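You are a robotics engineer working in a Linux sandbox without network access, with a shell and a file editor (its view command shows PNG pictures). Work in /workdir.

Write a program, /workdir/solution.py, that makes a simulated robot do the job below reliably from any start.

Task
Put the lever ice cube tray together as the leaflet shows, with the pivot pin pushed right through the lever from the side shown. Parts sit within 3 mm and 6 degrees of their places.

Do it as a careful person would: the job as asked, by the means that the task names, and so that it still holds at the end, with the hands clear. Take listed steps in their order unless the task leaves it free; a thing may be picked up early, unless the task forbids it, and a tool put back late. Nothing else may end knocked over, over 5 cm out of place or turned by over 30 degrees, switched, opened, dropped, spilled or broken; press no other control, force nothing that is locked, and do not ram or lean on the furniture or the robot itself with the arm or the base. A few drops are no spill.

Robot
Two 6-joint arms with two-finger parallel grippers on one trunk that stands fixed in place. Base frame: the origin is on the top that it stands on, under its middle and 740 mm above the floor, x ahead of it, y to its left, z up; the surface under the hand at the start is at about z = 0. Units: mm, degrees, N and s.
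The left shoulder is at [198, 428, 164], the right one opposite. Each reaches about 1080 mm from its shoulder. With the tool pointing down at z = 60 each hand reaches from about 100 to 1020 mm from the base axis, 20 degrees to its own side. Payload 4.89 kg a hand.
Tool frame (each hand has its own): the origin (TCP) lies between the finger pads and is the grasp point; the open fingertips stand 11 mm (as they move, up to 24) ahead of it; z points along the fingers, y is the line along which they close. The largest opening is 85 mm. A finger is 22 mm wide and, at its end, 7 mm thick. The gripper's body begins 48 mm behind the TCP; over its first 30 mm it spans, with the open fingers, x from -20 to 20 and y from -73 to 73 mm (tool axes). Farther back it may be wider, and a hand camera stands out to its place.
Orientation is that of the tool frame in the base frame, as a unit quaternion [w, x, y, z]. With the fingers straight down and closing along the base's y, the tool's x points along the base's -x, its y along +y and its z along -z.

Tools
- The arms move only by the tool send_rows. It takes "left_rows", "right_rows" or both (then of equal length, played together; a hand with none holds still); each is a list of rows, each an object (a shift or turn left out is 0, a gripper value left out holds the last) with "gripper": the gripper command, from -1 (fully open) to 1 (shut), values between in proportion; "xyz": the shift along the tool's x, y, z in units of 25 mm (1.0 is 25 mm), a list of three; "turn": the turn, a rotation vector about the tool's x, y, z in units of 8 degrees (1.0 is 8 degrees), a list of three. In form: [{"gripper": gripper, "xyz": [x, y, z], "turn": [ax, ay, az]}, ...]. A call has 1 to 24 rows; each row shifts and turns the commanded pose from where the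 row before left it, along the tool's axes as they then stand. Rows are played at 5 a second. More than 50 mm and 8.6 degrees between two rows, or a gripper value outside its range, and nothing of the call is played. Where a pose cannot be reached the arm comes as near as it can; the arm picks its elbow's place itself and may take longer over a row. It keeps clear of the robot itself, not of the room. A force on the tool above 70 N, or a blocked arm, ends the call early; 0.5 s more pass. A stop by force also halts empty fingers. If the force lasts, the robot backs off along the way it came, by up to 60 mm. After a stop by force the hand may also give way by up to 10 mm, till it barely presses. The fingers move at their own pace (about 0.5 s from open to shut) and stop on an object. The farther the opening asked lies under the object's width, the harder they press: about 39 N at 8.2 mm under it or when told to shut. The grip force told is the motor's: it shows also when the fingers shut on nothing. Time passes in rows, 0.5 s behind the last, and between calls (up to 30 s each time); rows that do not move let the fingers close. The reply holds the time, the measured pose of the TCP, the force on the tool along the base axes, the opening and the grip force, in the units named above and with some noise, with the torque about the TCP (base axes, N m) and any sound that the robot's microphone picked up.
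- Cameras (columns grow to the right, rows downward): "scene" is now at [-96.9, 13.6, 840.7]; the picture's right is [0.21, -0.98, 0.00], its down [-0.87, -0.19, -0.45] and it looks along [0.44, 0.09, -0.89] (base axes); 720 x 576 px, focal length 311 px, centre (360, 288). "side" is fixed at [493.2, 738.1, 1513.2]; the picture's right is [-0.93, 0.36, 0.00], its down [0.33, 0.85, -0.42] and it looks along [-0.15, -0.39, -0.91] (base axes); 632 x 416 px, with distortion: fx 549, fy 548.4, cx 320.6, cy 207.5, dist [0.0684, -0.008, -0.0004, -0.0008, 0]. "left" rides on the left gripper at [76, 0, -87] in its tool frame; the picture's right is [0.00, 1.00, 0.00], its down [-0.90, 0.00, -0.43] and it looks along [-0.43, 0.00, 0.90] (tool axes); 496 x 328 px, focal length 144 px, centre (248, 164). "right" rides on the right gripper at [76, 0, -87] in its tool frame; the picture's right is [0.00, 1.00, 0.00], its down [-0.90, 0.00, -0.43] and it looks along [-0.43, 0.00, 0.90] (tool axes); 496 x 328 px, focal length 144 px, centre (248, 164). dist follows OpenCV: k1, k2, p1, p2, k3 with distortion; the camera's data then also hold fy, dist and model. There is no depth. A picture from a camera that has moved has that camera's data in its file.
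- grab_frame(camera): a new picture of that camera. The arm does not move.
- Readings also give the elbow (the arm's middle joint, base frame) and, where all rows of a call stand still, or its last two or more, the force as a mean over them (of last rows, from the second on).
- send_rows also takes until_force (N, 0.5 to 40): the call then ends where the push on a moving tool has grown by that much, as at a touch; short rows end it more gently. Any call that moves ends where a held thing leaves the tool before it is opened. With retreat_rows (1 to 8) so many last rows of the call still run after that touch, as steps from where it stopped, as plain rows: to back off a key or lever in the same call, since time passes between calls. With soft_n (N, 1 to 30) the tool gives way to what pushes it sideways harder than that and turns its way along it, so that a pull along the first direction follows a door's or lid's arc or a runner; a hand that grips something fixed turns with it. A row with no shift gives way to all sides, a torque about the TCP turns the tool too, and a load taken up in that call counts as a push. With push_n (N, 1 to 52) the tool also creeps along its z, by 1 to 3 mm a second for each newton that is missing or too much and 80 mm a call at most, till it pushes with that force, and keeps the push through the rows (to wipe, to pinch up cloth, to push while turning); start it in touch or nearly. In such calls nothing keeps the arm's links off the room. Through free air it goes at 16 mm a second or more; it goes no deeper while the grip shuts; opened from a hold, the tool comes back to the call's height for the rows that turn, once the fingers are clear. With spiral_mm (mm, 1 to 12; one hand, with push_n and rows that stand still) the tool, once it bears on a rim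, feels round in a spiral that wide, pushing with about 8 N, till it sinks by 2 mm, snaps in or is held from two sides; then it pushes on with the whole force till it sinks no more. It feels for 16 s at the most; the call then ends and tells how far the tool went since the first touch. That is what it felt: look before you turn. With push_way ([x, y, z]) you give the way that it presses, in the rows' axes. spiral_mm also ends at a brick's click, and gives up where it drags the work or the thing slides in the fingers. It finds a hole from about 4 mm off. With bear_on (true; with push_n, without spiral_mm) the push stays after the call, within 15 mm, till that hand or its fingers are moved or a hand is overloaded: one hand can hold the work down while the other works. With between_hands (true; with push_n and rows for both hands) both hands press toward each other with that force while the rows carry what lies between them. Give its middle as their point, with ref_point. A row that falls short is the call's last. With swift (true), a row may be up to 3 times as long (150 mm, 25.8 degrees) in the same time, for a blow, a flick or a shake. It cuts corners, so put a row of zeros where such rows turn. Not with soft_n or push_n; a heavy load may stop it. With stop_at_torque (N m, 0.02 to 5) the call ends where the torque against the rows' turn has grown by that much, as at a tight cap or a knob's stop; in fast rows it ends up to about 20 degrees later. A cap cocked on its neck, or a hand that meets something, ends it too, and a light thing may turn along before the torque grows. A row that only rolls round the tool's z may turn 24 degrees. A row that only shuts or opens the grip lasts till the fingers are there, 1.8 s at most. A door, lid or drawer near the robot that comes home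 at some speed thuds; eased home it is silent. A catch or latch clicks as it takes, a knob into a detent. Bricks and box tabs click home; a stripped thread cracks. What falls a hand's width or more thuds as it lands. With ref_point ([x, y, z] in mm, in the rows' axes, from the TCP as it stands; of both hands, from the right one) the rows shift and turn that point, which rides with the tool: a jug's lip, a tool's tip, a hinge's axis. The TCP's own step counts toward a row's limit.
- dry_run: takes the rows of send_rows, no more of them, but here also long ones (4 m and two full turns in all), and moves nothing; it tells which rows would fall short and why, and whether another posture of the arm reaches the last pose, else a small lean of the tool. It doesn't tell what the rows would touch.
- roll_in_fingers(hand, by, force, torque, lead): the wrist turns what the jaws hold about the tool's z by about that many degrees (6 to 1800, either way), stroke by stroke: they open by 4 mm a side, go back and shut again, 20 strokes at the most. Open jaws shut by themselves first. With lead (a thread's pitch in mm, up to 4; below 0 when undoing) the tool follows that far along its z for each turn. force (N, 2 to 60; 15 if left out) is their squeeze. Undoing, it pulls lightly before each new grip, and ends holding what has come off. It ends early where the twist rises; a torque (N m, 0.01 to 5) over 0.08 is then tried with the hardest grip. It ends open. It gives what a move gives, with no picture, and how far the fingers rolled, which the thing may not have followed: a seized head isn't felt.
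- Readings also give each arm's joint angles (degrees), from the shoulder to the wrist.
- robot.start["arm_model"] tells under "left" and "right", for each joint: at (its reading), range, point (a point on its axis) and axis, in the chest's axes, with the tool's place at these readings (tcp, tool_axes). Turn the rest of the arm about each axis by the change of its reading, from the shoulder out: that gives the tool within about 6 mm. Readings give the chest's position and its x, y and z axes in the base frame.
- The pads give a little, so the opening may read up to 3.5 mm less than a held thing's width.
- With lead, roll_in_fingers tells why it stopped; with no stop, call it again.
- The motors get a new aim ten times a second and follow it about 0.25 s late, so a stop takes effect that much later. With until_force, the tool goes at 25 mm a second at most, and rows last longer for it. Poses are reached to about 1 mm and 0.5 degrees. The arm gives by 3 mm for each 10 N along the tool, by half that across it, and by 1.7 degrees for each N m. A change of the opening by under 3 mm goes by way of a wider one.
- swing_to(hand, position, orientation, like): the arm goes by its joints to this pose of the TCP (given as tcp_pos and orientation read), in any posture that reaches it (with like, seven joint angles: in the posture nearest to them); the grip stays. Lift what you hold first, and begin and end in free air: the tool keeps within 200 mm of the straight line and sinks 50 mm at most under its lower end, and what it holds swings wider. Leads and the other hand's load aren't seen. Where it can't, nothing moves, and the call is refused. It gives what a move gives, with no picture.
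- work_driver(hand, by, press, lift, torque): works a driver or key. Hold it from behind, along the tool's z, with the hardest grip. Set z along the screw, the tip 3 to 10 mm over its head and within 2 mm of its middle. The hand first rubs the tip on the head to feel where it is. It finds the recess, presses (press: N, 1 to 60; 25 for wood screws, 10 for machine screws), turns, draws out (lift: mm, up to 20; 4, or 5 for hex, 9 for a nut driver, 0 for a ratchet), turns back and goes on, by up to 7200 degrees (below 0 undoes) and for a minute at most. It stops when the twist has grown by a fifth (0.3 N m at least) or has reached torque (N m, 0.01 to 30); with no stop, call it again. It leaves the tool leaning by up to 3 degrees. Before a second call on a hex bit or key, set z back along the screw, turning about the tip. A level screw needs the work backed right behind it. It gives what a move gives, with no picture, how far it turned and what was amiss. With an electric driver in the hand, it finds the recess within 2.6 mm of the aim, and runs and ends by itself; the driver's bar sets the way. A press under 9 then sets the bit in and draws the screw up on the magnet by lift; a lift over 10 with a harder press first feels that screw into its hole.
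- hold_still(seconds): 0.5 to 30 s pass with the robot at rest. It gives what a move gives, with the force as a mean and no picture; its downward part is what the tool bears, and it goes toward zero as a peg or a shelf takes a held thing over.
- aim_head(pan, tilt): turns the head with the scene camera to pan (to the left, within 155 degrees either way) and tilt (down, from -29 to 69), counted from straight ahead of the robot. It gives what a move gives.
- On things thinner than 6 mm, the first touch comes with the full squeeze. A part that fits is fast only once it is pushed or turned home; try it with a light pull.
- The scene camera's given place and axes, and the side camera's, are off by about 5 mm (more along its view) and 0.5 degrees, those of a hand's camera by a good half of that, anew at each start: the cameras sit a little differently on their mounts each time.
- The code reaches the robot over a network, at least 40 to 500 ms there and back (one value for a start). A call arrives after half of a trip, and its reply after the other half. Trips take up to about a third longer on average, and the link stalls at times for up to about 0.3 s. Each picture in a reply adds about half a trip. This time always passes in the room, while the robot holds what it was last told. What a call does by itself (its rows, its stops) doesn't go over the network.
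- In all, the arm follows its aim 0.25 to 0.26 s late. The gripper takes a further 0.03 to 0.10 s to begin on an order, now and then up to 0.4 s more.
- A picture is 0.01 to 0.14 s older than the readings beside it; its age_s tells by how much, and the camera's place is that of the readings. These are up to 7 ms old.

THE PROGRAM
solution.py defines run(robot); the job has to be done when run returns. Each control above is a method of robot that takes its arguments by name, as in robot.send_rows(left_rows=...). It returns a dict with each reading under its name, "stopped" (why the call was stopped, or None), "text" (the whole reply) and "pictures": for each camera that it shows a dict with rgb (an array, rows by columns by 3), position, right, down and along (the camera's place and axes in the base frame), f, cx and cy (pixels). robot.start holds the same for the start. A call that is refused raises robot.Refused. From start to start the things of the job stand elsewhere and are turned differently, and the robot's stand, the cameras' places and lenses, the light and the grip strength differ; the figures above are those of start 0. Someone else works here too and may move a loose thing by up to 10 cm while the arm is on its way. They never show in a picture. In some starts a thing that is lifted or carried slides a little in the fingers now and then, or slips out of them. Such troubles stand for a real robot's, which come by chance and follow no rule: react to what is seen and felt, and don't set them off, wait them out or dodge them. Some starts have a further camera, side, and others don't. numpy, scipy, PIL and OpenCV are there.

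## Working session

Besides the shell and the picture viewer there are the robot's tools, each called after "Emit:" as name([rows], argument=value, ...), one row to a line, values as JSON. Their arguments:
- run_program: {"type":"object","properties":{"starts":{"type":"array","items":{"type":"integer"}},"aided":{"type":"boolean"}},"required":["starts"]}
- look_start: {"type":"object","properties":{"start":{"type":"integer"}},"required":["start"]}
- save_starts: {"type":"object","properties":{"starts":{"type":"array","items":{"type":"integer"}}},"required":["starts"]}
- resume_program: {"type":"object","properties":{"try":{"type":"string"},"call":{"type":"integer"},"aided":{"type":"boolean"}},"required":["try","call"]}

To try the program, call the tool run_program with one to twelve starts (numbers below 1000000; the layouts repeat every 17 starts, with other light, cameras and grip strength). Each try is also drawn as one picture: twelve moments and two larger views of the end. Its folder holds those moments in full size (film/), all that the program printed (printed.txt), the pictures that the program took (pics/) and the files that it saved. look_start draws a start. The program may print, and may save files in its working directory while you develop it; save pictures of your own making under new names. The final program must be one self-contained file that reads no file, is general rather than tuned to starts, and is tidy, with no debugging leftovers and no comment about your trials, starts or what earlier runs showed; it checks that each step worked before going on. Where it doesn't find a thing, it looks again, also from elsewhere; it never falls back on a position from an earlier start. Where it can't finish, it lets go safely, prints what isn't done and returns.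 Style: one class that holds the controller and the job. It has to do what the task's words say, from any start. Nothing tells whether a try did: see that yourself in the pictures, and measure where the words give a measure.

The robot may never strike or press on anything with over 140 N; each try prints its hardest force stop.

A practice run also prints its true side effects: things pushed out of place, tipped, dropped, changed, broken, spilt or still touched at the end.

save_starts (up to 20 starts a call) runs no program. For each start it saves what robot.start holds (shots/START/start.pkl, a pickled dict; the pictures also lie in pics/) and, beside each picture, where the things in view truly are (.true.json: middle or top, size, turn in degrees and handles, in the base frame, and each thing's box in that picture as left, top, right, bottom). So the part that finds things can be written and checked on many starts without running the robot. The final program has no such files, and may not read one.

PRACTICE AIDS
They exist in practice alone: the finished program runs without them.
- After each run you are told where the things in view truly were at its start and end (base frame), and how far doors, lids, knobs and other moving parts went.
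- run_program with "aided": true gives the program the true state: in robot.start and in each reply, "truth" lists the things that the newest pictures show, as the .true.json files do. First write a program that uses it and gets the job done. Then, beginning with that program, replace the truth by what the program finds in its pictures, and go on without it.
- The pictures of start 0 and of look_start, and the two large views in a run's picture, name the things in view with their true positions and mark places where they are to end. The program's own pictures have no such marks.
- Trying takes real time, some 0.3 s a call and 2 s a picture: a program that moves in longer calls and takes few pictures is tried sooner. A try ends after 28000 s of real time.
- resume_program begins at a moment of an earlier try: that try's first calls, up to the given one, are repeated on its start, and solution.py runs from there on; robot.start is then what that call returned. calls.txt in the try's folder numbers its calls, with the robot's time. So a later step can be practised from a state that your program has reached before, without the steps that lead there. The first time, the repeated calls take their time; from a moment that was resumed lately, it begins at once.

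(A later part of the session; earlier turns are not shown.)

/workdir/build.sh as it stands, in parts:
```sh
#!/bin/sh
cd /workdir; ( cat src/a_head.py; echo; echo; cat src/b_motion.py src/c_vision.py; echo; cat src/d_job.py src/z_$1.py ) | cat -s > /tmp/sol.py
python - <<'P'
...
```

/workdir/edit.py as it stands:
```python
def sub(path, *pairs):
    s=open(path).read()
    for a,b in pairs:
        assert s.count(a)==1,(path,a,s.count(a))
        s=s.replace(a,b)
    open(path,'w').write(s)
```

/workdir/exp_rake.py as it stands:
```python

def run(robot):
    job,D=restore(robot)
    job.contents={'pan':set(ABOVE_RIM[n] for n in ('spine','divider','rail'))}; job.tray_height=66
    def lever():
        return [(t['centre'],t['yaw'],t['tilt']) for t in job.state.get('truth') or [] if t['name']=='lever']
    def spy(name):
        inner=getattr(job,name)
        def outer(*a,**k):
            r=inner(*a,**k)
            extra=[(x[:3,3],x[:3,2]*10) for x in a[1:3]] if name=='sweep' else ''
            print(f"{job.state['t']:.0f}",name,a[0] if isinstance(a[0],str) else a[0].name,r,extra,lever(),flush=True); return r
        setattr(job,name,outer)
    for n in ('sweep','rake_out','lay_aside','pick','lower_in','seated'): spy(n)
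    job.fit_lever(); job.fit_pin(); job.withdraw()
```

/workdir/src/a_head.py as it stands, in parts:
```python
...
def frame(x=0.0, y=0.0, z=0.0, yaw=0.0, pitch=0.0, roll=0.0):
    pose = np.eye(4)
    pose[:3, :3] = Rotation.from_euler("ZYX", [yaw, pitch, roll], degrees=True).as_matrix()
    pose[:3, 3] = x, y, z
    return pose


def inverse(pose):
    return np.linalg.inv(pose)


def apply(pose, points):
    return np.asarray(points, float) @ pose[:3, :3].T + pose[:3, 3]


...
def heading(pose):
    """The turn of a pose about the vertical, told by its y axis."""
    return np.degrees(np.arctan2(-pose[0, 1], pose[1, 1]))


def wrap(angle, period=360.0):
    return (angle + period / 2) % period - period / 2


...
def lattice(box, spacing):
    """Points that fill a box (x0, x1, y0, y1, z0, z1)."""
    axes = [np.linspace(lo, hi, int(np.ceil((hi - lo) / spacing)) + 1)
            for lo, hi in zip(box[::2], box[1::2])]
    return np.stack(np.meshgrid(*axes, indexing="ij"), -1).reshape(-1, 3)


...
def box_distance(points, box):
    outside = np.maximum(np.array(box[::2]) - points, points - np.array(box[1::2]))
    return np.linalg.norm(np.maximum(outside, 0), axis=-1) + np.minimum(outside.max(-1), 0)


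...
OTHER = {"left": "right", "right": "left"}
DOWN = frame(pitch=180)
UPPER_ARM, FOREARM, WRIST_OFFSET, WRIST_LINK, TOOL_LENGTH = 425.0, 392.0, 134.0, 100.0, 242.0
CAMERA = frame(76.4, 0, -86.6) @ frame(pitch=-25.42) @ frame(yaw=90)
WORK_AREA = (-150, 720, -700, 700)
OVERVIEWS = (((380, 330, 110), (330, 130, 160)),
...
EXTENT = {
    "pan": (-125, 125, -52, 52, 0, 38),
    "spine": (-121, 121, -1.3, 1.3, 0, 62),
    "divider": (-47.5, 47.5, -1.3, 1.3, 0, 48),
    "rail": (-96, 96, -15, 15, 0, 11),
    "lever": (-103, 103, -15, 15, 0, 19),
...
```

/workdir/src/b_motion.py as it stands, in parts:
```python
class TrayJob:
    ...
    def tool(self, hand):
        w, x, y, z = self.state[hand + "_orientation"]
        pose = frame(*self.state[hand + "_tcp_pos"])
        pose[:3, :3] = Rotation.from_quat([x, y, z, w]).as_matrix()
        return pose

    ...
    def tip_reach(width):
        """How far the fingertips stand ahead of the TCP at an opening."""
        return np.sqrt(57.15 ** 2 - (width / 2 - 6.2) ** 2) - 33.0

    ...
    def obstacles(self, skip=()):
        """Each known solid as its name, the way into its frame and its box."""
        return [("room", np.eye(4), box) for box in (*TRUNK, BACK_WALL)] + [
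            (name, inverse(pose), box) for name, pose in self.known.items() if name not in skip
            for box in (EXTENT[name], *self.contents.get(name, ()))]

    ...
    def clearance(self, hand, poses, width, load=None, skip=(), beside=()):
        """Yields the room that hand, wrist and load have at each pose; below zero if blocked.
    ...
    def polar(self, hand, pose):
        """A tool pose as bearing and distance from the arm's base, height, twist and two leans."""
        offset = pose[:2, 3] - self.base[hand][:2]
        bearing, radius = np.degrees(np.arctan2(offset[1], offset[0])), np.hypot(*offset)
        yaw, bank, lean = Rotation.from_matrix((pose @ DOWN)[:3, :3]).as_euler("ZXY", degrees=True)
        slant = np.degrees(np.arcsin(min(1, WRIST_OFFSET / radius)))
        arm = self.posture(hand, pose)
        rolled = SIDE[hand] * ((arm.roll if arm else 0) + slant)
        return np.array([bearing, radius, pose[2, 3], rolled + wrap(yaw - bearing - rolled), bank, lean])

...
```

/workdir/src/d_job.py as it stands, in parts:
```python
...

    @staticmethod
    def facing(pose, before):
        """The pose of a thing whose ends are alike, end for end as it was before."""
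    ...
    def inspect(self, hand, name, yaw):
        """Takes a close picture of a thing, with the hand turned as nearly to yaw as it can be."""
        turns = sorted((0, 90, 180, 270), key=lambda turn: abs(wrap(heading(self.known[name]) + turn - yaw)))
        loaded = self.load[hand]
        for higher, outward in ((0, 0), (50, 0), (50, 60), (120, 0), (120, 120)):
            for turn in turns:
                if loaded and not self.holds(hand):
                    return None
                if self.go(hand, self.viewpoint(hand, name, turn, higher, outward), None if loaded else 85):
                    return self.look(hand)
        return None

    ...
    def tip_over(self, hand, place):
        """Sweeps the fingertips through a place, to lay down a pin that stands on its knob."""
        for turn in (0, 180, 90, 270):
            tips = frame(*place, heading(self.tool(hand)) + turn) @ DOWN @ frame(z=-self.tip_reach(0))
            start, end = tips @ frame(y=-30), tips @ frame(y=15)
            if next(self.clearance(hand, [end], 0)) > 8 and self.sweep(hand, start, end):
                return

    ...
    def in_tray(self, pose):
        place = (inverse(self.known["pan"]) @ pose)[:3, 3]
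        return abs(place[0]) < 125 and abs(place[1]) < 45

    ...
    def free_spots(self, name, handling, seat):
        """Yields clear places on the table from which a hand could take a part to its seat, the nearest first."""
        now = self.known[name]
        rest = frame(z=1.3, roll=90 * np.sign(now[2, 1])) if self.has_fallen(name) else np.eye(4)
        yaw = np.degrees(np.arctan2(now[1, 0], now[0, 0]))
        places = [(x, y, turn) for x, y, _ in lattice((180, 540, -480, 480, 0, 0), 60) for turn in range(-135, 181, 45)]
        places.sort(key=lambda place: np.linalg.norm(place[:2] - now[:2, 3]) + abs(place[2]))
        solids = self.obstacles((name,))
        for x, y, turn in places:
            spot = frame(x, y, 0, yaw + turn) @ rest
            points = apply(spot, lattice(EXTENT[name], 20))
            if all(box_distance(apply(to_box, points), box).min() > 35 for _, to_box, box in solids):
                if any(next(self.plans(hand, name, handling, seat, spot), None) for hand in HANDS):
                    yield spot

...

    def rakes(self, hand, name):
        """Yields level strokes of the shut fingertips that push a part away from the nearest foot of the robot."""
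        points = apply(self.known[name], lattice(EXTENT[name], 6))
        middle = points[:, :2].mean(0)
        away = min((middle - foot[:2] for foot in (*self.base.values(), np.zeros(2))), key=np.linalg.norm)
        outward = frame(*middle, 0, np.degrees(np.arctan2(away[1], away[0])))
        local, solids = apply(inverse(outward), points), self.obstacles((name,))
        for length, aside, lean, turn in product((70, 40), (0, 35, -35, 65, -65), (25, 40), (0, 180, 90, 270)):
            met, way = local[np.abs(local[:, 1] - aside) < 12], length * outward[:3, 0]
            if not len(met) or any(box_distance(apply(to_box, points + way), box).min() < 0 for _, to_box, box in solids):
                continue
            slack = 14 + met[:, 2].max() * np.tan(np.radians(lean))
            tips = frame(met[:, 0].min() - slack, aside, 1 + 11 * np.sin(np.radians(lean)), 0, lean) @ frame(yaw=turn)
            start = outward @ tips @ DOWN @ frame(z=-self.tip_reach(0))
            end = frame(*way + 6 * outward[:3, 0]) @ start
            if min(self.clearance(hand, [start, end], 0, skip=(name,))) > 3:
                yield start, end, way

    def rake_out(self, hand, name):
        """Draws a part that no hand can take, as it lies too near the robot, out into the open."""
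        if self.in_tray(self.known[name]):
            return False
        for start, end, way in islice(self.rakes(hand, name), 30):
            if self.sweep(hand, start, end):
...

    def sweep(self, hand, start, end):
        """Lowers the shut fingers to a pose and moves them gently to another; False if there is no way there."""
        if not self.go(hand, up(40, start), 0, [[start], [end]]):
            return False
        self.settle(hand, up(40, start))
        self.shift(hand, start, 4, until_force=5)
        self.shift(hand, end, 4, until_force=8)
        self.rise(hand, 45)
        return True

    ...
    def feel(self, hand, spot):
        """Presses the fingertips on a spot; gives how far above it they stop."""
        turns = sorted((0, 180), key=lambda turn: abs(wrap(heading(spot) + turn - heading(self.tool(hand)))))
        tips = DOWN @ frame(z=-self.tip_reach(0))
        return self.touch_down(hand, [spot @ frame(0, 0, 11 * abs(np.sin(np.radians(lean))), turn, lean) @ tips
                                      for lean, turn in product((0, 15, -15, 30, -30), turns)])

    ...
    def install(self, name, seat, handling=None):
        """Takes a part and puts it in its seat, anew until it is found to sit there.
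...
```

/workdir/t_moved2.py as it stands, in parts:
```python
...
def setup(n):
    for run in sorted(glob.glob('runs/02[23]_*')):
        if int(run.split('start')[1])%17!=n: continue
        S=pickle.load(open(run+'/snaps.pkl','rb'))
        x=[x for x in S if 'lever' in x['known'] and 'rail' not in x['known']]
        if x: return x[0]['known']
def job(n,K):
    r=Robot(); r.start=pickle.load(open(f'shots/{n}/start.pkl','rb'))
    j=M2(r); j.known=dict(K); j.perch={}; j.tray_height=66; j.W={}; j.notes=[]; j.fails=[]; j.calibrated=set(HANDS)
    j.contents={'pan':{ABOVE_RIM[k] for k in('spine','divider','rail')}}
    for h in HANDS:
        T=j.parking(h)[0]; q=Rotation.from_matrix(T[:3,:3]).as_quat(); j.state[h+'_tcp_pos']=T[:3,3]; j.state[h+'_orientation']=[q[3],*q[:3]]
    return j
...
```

```bash
cd /workdir && python3 - <<'EOF'
import re
s=open('src/d_job.py').read()
a=s.index('    def rakes(self'); b=s.index('    def sweep(self')
s=s[:a]+'''    def rakes(self, hand, name):
        """Yields level strokes of the shut fingertips that draw a part away from the nearest foot of the robot."""
        points = apply(self.known[name], lattice(EXTENT[name], 6))
        middle = points[:, :2].mean(0)
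        foot = min((base[:2] for base in (*self.base.values(), np.zeros(3))), key=lambda at: np.linalg.norm(middle - at))
        outward = frame(*foot, 0, bearing_of(middle - foot))
        local, solids = apply(inverse(outward), points), self.obstacles((name,))
        for length, aside, slack, turn in product((80, 50), (0, 30, -30, 60, -60, 85, -85), (16, 24, 32), QUARTERS):
            met, way = local[np.abs(local[:, 1] - aside) < 8, 0], frame(*length * outward[:3, 0])
            if not len(met) or np.hypot(met.min() - slack, aside) < NEAREST_TO_BASE:
                continue
            place = met.min() - slack, aside
            start = outward @ frame(*place, 8, bearing_of(place), 40) @ frame(yaw=turn) @ self.shut_tips()
            if min(*self.clearance(hand, [start], 0), *self.clearance(hand, [way @ start], 0, skip=(name,)),
                   *(box_distance(apply(to_box @ way, points), box).min() for _, to_box, box in solids)) > 1:
                yield start, way @ start

    def rake_out(self, hand, name):
        """Draws a part that no hand can take out into the open."""
        return not self.in_tray(self.known[name]) and any(
            self.sweep(hand, start, end) for start, end in islice(self.rakes(hand, name), 30))

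'''+s[b:]
open('src/d_job.py','w').write(s)
from edit import sub
sub('src/a_head.py',
('''def wrap(angle''','''def bearing_of(offset):
    return np.degrees(np.arctan2(offset[1], offset[0]))


def wrap(angle'''),
('''DOWN = frame(pitch=180)
''','''DOWN = frame(pitch=180)
QUARTERS = (0, 180, 90, 270)
'''),
('''WORK_AREA = (-150''','''NEAREST_TO_BASE = 102
WORK_AREA = (-150'''))
sub('src/b_motion.py',
('''    @staticmethod
    def rows_between''','''    def shut_tips(self):
        """The pose of the shut hand that points down on the origin with its fingertips."""
        return DOWN @ frame(z=-self.tip_reach(0))

    @staticmethod
    def rows_between'''),
('bearing, radius = np.degrees(np.arctan2(offset[1], offset[0])), np.hypot(*offset)','bearing, radius = bearing_of(offset), np.hypot(*offset)'))
sub('src/d_job.py',
('''        for turn in (0, 180, 90, 270):
            tips = frame(*place, heading(self.tool(hand)) + turn) @ DOWN @ frame(z=-self.tip_reach(0))
''','''        for turn in QUARTERS:
            tips = frame(*place, heading(self.tool(hand)) + turn) @ self.shut_tips()
'''),
('turns = sorted((0, 90, 180, 270), key','turns = sorted(QUARTERS, key'),
('''        tips = DOWN @ frame(z=-self.tip_reach(0))
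''','''        tips = self.shut_tips()
'''),
('yaw = np.degrees(np.arctan2(now[1, 0], now[0, 0]))','yaw = bearing_of(now[:, 0])'),
('''        foot = min((base[:2] for base in (*self.base.values(), np.zeros(3))), key=lambda at: np.linalg.norm(middle - at))
''','''        feet = [base[:2] for base in self.base.values()] + [np.zeros(2)]
        foot = min(feet, key=lambda at: np.linalg.norm(middle - at))
'''))
EOF
cat > t_rake.py <<'EOF'
from t_moved2 import *
K=setup(11); j=job(11,K)
for P in (frame(182.5,-423.3,0,-84.5),frame(175,-420,0,90),frame(165,-420,0,90),frame(150,-420,0,90)):
    j.known['lever']=P; t=time.time()
    R=list(j.rakes('right','lever')); print(P[:2,3],len(R),time.time()-t)
    for s,e in R[:6]: print('  ',apply(s,[0,0,j.tip_reach(0)]),s[:3,2]*10,s[:3,0]*10,(e-s)[:2,3])
EOF
python3 t_rake.py
sed -i 's/^    job.fit_lever(); job.fit_pin(); job.withdraw()/    job.install.__func__\n    try: job.fit_lever(); job.fit_pin()\n    except RuntimeError as e: print(e)\n    job.withdraw()/; s/    job.install.__func__\n//' exp_rake.py
python3 - <<'EOF'
s=open('/workdir/exp_rake.py').read().replace("    job.install.__func__\n","")
s=s.replace("            r=inner(*a,**k)\n","            if job.state['t']>760: raise RuntimeError('too long')\n            r=inner(*a,**k)\n")
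open('/workdir/exp_rake.py','w').write(s)
EOF
python3 mkexp.py 023_start62 34 exp_rake.py
```

```text
[ 182.5 -423.3] 10 0.569737434387207
   [ 140.9 -482.2    8. ] [-5.1  3.9 -7.7] [-6.1  4.7  6.4] [80.  -2.2]
   [ 140.9 -482.2    8. ] [-5.1  3.9 -7.7] [ 6.1 -4.7 -6.4] [80.  -2.2]
   [ 126.7 -336.8    8. ] [-4.  -5.  -7.7] [-4.8 -6.   6.4] [80.  -2.2]
   [ 143.1 -507.3    8. ] [-4.4  4.7 -7.7] [-5.3  5.5  6.4] [80.  -2.2]
   [ 143.1 -507.3    8. ] [-4.4  4.7 -7.7] [ 5.3 -5.5 -6.4] [80.  -2.2]
   [ 140.9 -482.2    8. ] [-5.1  3.9 -7.7] [-6.1  4.7  6.4] [50.  -1.3]
[ 175. -420.] 10 0.4305260181427002
   [ 128. -335.    8.] [-4.  -5.  -7.7] [-4.8 -6.   6.4] [80. -0.]
   [ 128. -505.    8.] [-4.   5.  -7.7] [-4.8  6.   6.4] [80. -0.]
   [ 128. -505.    8.] [-4.   5.  -7.7] [ 4.8 -6.  -6.4] [80. -0.]
   [ 128. -505.    8.] [-4.   5.  -7.7] [-7.8 -6.3  0. ] [80. -0.]
   [ 128. -505.    8.] [-4.   5.  -7.7] [ 7.8  6.3 -0. ] [80. -0.]
   [ 128. -335.    8.] [-4.  -5.  -7.7] [-4.8 -6.   6.4] [50. -0.]
[ 165. -420.] 10 0.32160210609436035
   [ 118. -335.    8.] [-3.6 -5.3 -7.7] [-4.3 -6.3  6.4] [80. -0.]
   [ 118. -505.    8.] [-3.6  5.3 -7.7] [-4.3  6.3  6.4] [80. -0.]
   [ 118. -505.    8.] [-3.6  5.3 -7.7] [ 4.3 -6.3 -6.4] [80. -0.]
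   [ 118. -505.    8.] [-3.6  5.3 -7.7] [-8.3 -5.6  0. ] [80. -0.]
   [ 118. -505.    8.] [-3.6  5.3 -7.7] [ 8.3  5.6 -0. ] [80. -0.]
   [ 118. -335.    8.] [-3.6 -5.3 -7.7] [-4.3 -6.3  6.4] [50. -0.]
[ 150. -420.] 0 0.11473703384399414
1386 solution.py
['304 467.8 s send_rows\n'] 467.8 take/locate/inspect
```

```bash
cd /workdir; ls; cat exp_rake.py; grep -n "def " src/d_job.py; awk 'length>120' src/*.py | head
```

```text
__pycache__
attempts.py
ba.py
base.py
build.sh
calls.py
data.py
dbg.py
dbg2.py
dbg3.py
drops.py
e1.py
e2.py
e3.py
e4.py
e5.py
e6.py
edit.py
ends.py
ends2.py
exp_dry.py
exp_pin.py
exp_rake.py
kin.py
lay.py
leaf.py
leaf2.py
leaf3.py
lg.py
mkexp.py
mock.py
mont.py
mounts.pkl
moved.py
ov.py
ov2.py
pics
pinend.py
pintrace.py
prouds.py
rect.py
runs
shots
show.py
solution.py
src
src_v1
start0
t1.py
t2.py
t_49.py
t_cal.py
t_cmd.py
t_cmd2.py
t_fall.py
t_fit.py
t_lever.py
t_moved.py
t_moved2.py
t_pan.py
t_prof.py
t_prof2.py
t_raised.py
t_rake.py
t_s3.py
t_search.py
t_spine.py
t_stand.py
t_table.py
t_trunk.py
t_trunk2.py
t_trunk3.py
trace.py
trace2.py
v
vt.py

def run(robot):
    job,D=restore(robot)
    job.contents={'pan':set(ABOVE_RIM[n] for n in ('spine','divider','rail'))}; job.tray_height=66
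    def lever():
        return [(t['centre'],t['yaw'],t['tilt']) for t in job.state.get('truth') or [] if t['name']=='lever']
    def spy(name):
        inner=getattr(job,name)
        def outer(*a,**k):
            if job.state['t']>760: raise RuntimeError('too long')
            r=inner(*a,**k)
            extra=[(x[:3,3],x[:3,2]*10) for x in a[1:3]] if name=='sweep' else ''
            print(f"{job.state['t']:.0f}",name,a[0] if isinstance(a[0],str) else a[0].name,r,extra,lever(),flush=True); return r
        setattr(job,name,outer)
    for n in ('sweep','rake_out','lay_aside','pick','lower_in','seated'): spy(n)
    try: job.fit_lever(); job.fit_pin()
    except RuntimeError as e: print(e)
    job.withdraw()
5:    def facing(pose, before):
9:    def note(self, name, pose):
20:    def seek(self, names, hands=HANDS):
38:    def require(self, names, hands=HANDS):
42:    def places(self, name):
65:    def viewpoint(self, hand, name, turn, higher=0, outward=0):
75:    def inspect(self, hand, name, yaw):
87:    def recognise(self, name, view):
116:    def tip_over(self, hand, place):
124:    def locate(self, hand, name, yaw):
140:    def has_fallen(self, name):
143:    def locate_fallen(self, hand, name):
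167:    def fit_outline(self, fallen, guess, views):
181:    def locate_pan(self, hand, yaw):
189:    def use(self, hand):
212:    def holds(self, hand):
218:    def in_tray(self, pose):
222:    def grips(self, name, handling, pose):
237:    def plans(self, hand, name, handling, seat, pose=None):
274:    def over_seat(self, plan, offset=np.eye(4)):
278:    def take(self, name, handling, seat):
282:        def effort(hand):
306:    def reach_for(self, plans):
319:    def free_spots(self, name, handling, seat):
334:    def lay_aside(self, hand, name, handling, seat):
347:    def rakes(self, hand, name):
365:    def rake_out(self, hand, name):
370:    def sweep(self, hand, start, end):
380:    def pick(self, plan):
398:    def slide(self, hand, distances):
404:    def release(self, plan):
409:    def put_back(self, plan):
421:    def approach(self, plan, offset):
428:    def lower_in(self, plan):
449:    def pivot_place(self, hand):
453:    def push_in(self, plan):
466:            def at(depth):
480:    def touch_down(self, hand, targets):
492:    def feel(self, hand, spot):
499:    def offset_in_tray(self, hand, name, seat, ahead=0):
512:    def seated(self, plan):
518:        def touch():
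536:    def pin_home(self, plan):
557:    def install(self, name, seat, handling=None):
586:    def survey(self):
592:    def fit_spine(self):
594:        def room(pan):
604:    def fit_dividers(self):
609:    def fit_rail(self):
612:    def fit_lever(self):
615:    def fit_pin(self):
618:    def withdraw(self):
627:    def run(self):
        self.saved.append(dict(tag=tag, hand=hand, pic=r['pictures'][hand], tool=self.tool(hand), width=self.width(hand), truth=r.get('truth')))
            for n,z in ((('spine',100),('rail',95),('lever',85),('pin',75)) if h=='right' else (('divider stand',115),)):
                    T=self.known[n]@frame(x,0,0,flip+(90 if h=='left' else 0))@frame(0,0,z-24-self.known[n][2,3],0,lean)@DOWN@frame(0,0,-24)
        self.log.append(dict(control=control,args=arguments,tag=self.tag,reply={k:v for k,v in reply.items() if k not in('pictures',)}))
        self.saved.append(dict(tag=tag, hand=hand, pic=r['pictures'][hand], tool=self.tool(hand), width=self.width(hand), truth=r.get('truth')))
            n={'ice cube pan':'pan','slotted spine':'spine','link rail':'rail','pivot pin':'pin'}.get(t['name'],t['name'])
        print(f"{s['t']:.0f} {tag}: off {off} F {np.round(np.array(s[h+'_ft_force'])@T[:3,:3],1)} M {s[h+'_torque']} w {self.width(h)} g {s[h+'_grasp_force']} stop {str(s['stopped'])[:40]} snd {s.get('sound')}")
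        z,w,offs={'spine':(12,2.6,(0,)),'divider':(20,2.6,(-21,)) if self.last else (33.5,2.6,(0,)),'rail':(1,30,(0,)),'lever':(3,22,(0,30,-30,60,-60)),'pin':(1,15,(-16,))}[name]
                    yield abs(lean)*15+abs(off), frame(o,0,z+11*abs(np.sin(np.radians(lean))),flip,lean)@DOWN@frame(z=-self.tip_reach(w)),w
                print('MOVED',name,gap(before,find())); self.go(hand,up(min(55,lift+10),find()@G),opening); self.snap(hand,name+' hover')
```

Emit:
resume_program(try="023_start62", call=304, aided=true)

```text
start 62: the program ran to its end; ended at 631 s after 114 calls; force stops 0; side effects: none; picture: runs/026_start62/film.png
truly, at the start (base frame, mm): ice cube pan middle [196.0, -126.0, 19.0], turned -72.0 degrees; slotted spine middle [486.0, -425.0, 36.0], turned -94.0 degrees; divider middle [452.0, 298.0, 29.0], turned -119.0 degrees; divider middle [432.0, 261.0, 29.0], turned -119.0 degrees; divider middle [412.0, 224.0, 29.0], turned -119.0 degrees; divider middle [391.0, 188.0, 29.0], turned -119.0 degrees; divider middle [371.0, 151.0, 29.0], turned -119.0 degrees; divider middle [351.0, 114.0, 29.0], turned -119.0 degrees; link rail middle [384.0, -355.0, 18.0], turned -101.0 degrees; lever middle [260.0, -394.0, 10.0], turned -74.0 degrees; pivot pin middle [457.0, -126.0, 7.0], turned -89.0 degrees; leaflet middle [670.0, -233.0, 133.0], turned -103.0 degrees; divider stand middle [402.0, 206.0, 9.0], turned -119.0 degrees; spine stand middle [486.0, -425.0, 8.0], turned -94.0 degrees; rail rest middle [384.0, -355.0, 6.0], turned -101.0 degrees
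truly, at the end (base frame, mm): ice cube pan middle [195.0, -126.0, 19.0], turned -73.0 degrees; slotted spine middle [194.0, -126.0, 35.0], turned 107.0 degrees; divider middle [169.0, -45.0, 28.0], turned 107.0 degrees; divider middle [180.0, -77.0, 28.0], turned 108.0 degrees; divider middle [190.0, -110.0, 28.0], turned 107.0 degrees; divider middle [200.0, -142.0, 28.0], turned 107.0 degrees; divider middle [210.0, -175.0, 28.0], turned -73.0 degrees; divider middle [220.0, -207.0, 28.0], turned -73.0 degrees; link rail middle [195.0, -126.0, 42.0], turned -72.0 degrees; lever middle [189.0, -111.0, 57.0], turned 108.0 degrees; pivot pin middle [167.0, -22.0, 57.0], turned 106.0 degrees
488 lay_aside right False  [([182.0, -423.0, 10.0], -84.0, 0)]
512 sweep right False [(array([ 136.5, -324.8,   26.2]), array([-4. , -5. , -7.7])), (array([ 216.5, -326.9,   26.2]), array([-4. , -5. , -7.7]))] [([182.0, -423.0, 10.0], -84.0, 0)]
526 sweep right True [(array([ 153. , -518.3,   26.2]), array([-4.4,  4.7, -7.7])), (array([ 233. , -520.4,   26.2]), array([-4.4,  4.7, -7.7]))] [([200.0, -421.0, 10.0], -60.0, 0)]
526 rake_out right True  [([200.0, -421.0, 10.0], -60.0, 0)]
546 pick lever True  [([200.0, -421.0, 49.0], -60.0, 0)]
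564 lower_in lever True  [([190.0, -110.0, 57.0], 107.0, 0)]
576 seated lever True  [([190.0, -110.0, 57.0], 107.0, 0)]
588 pick pin True  [([190.0, -110.0, 57.0], 107.0, 0)]
624 seated pin True  [([189.0, -111.0, 57.0], 108.0, 0)]
```

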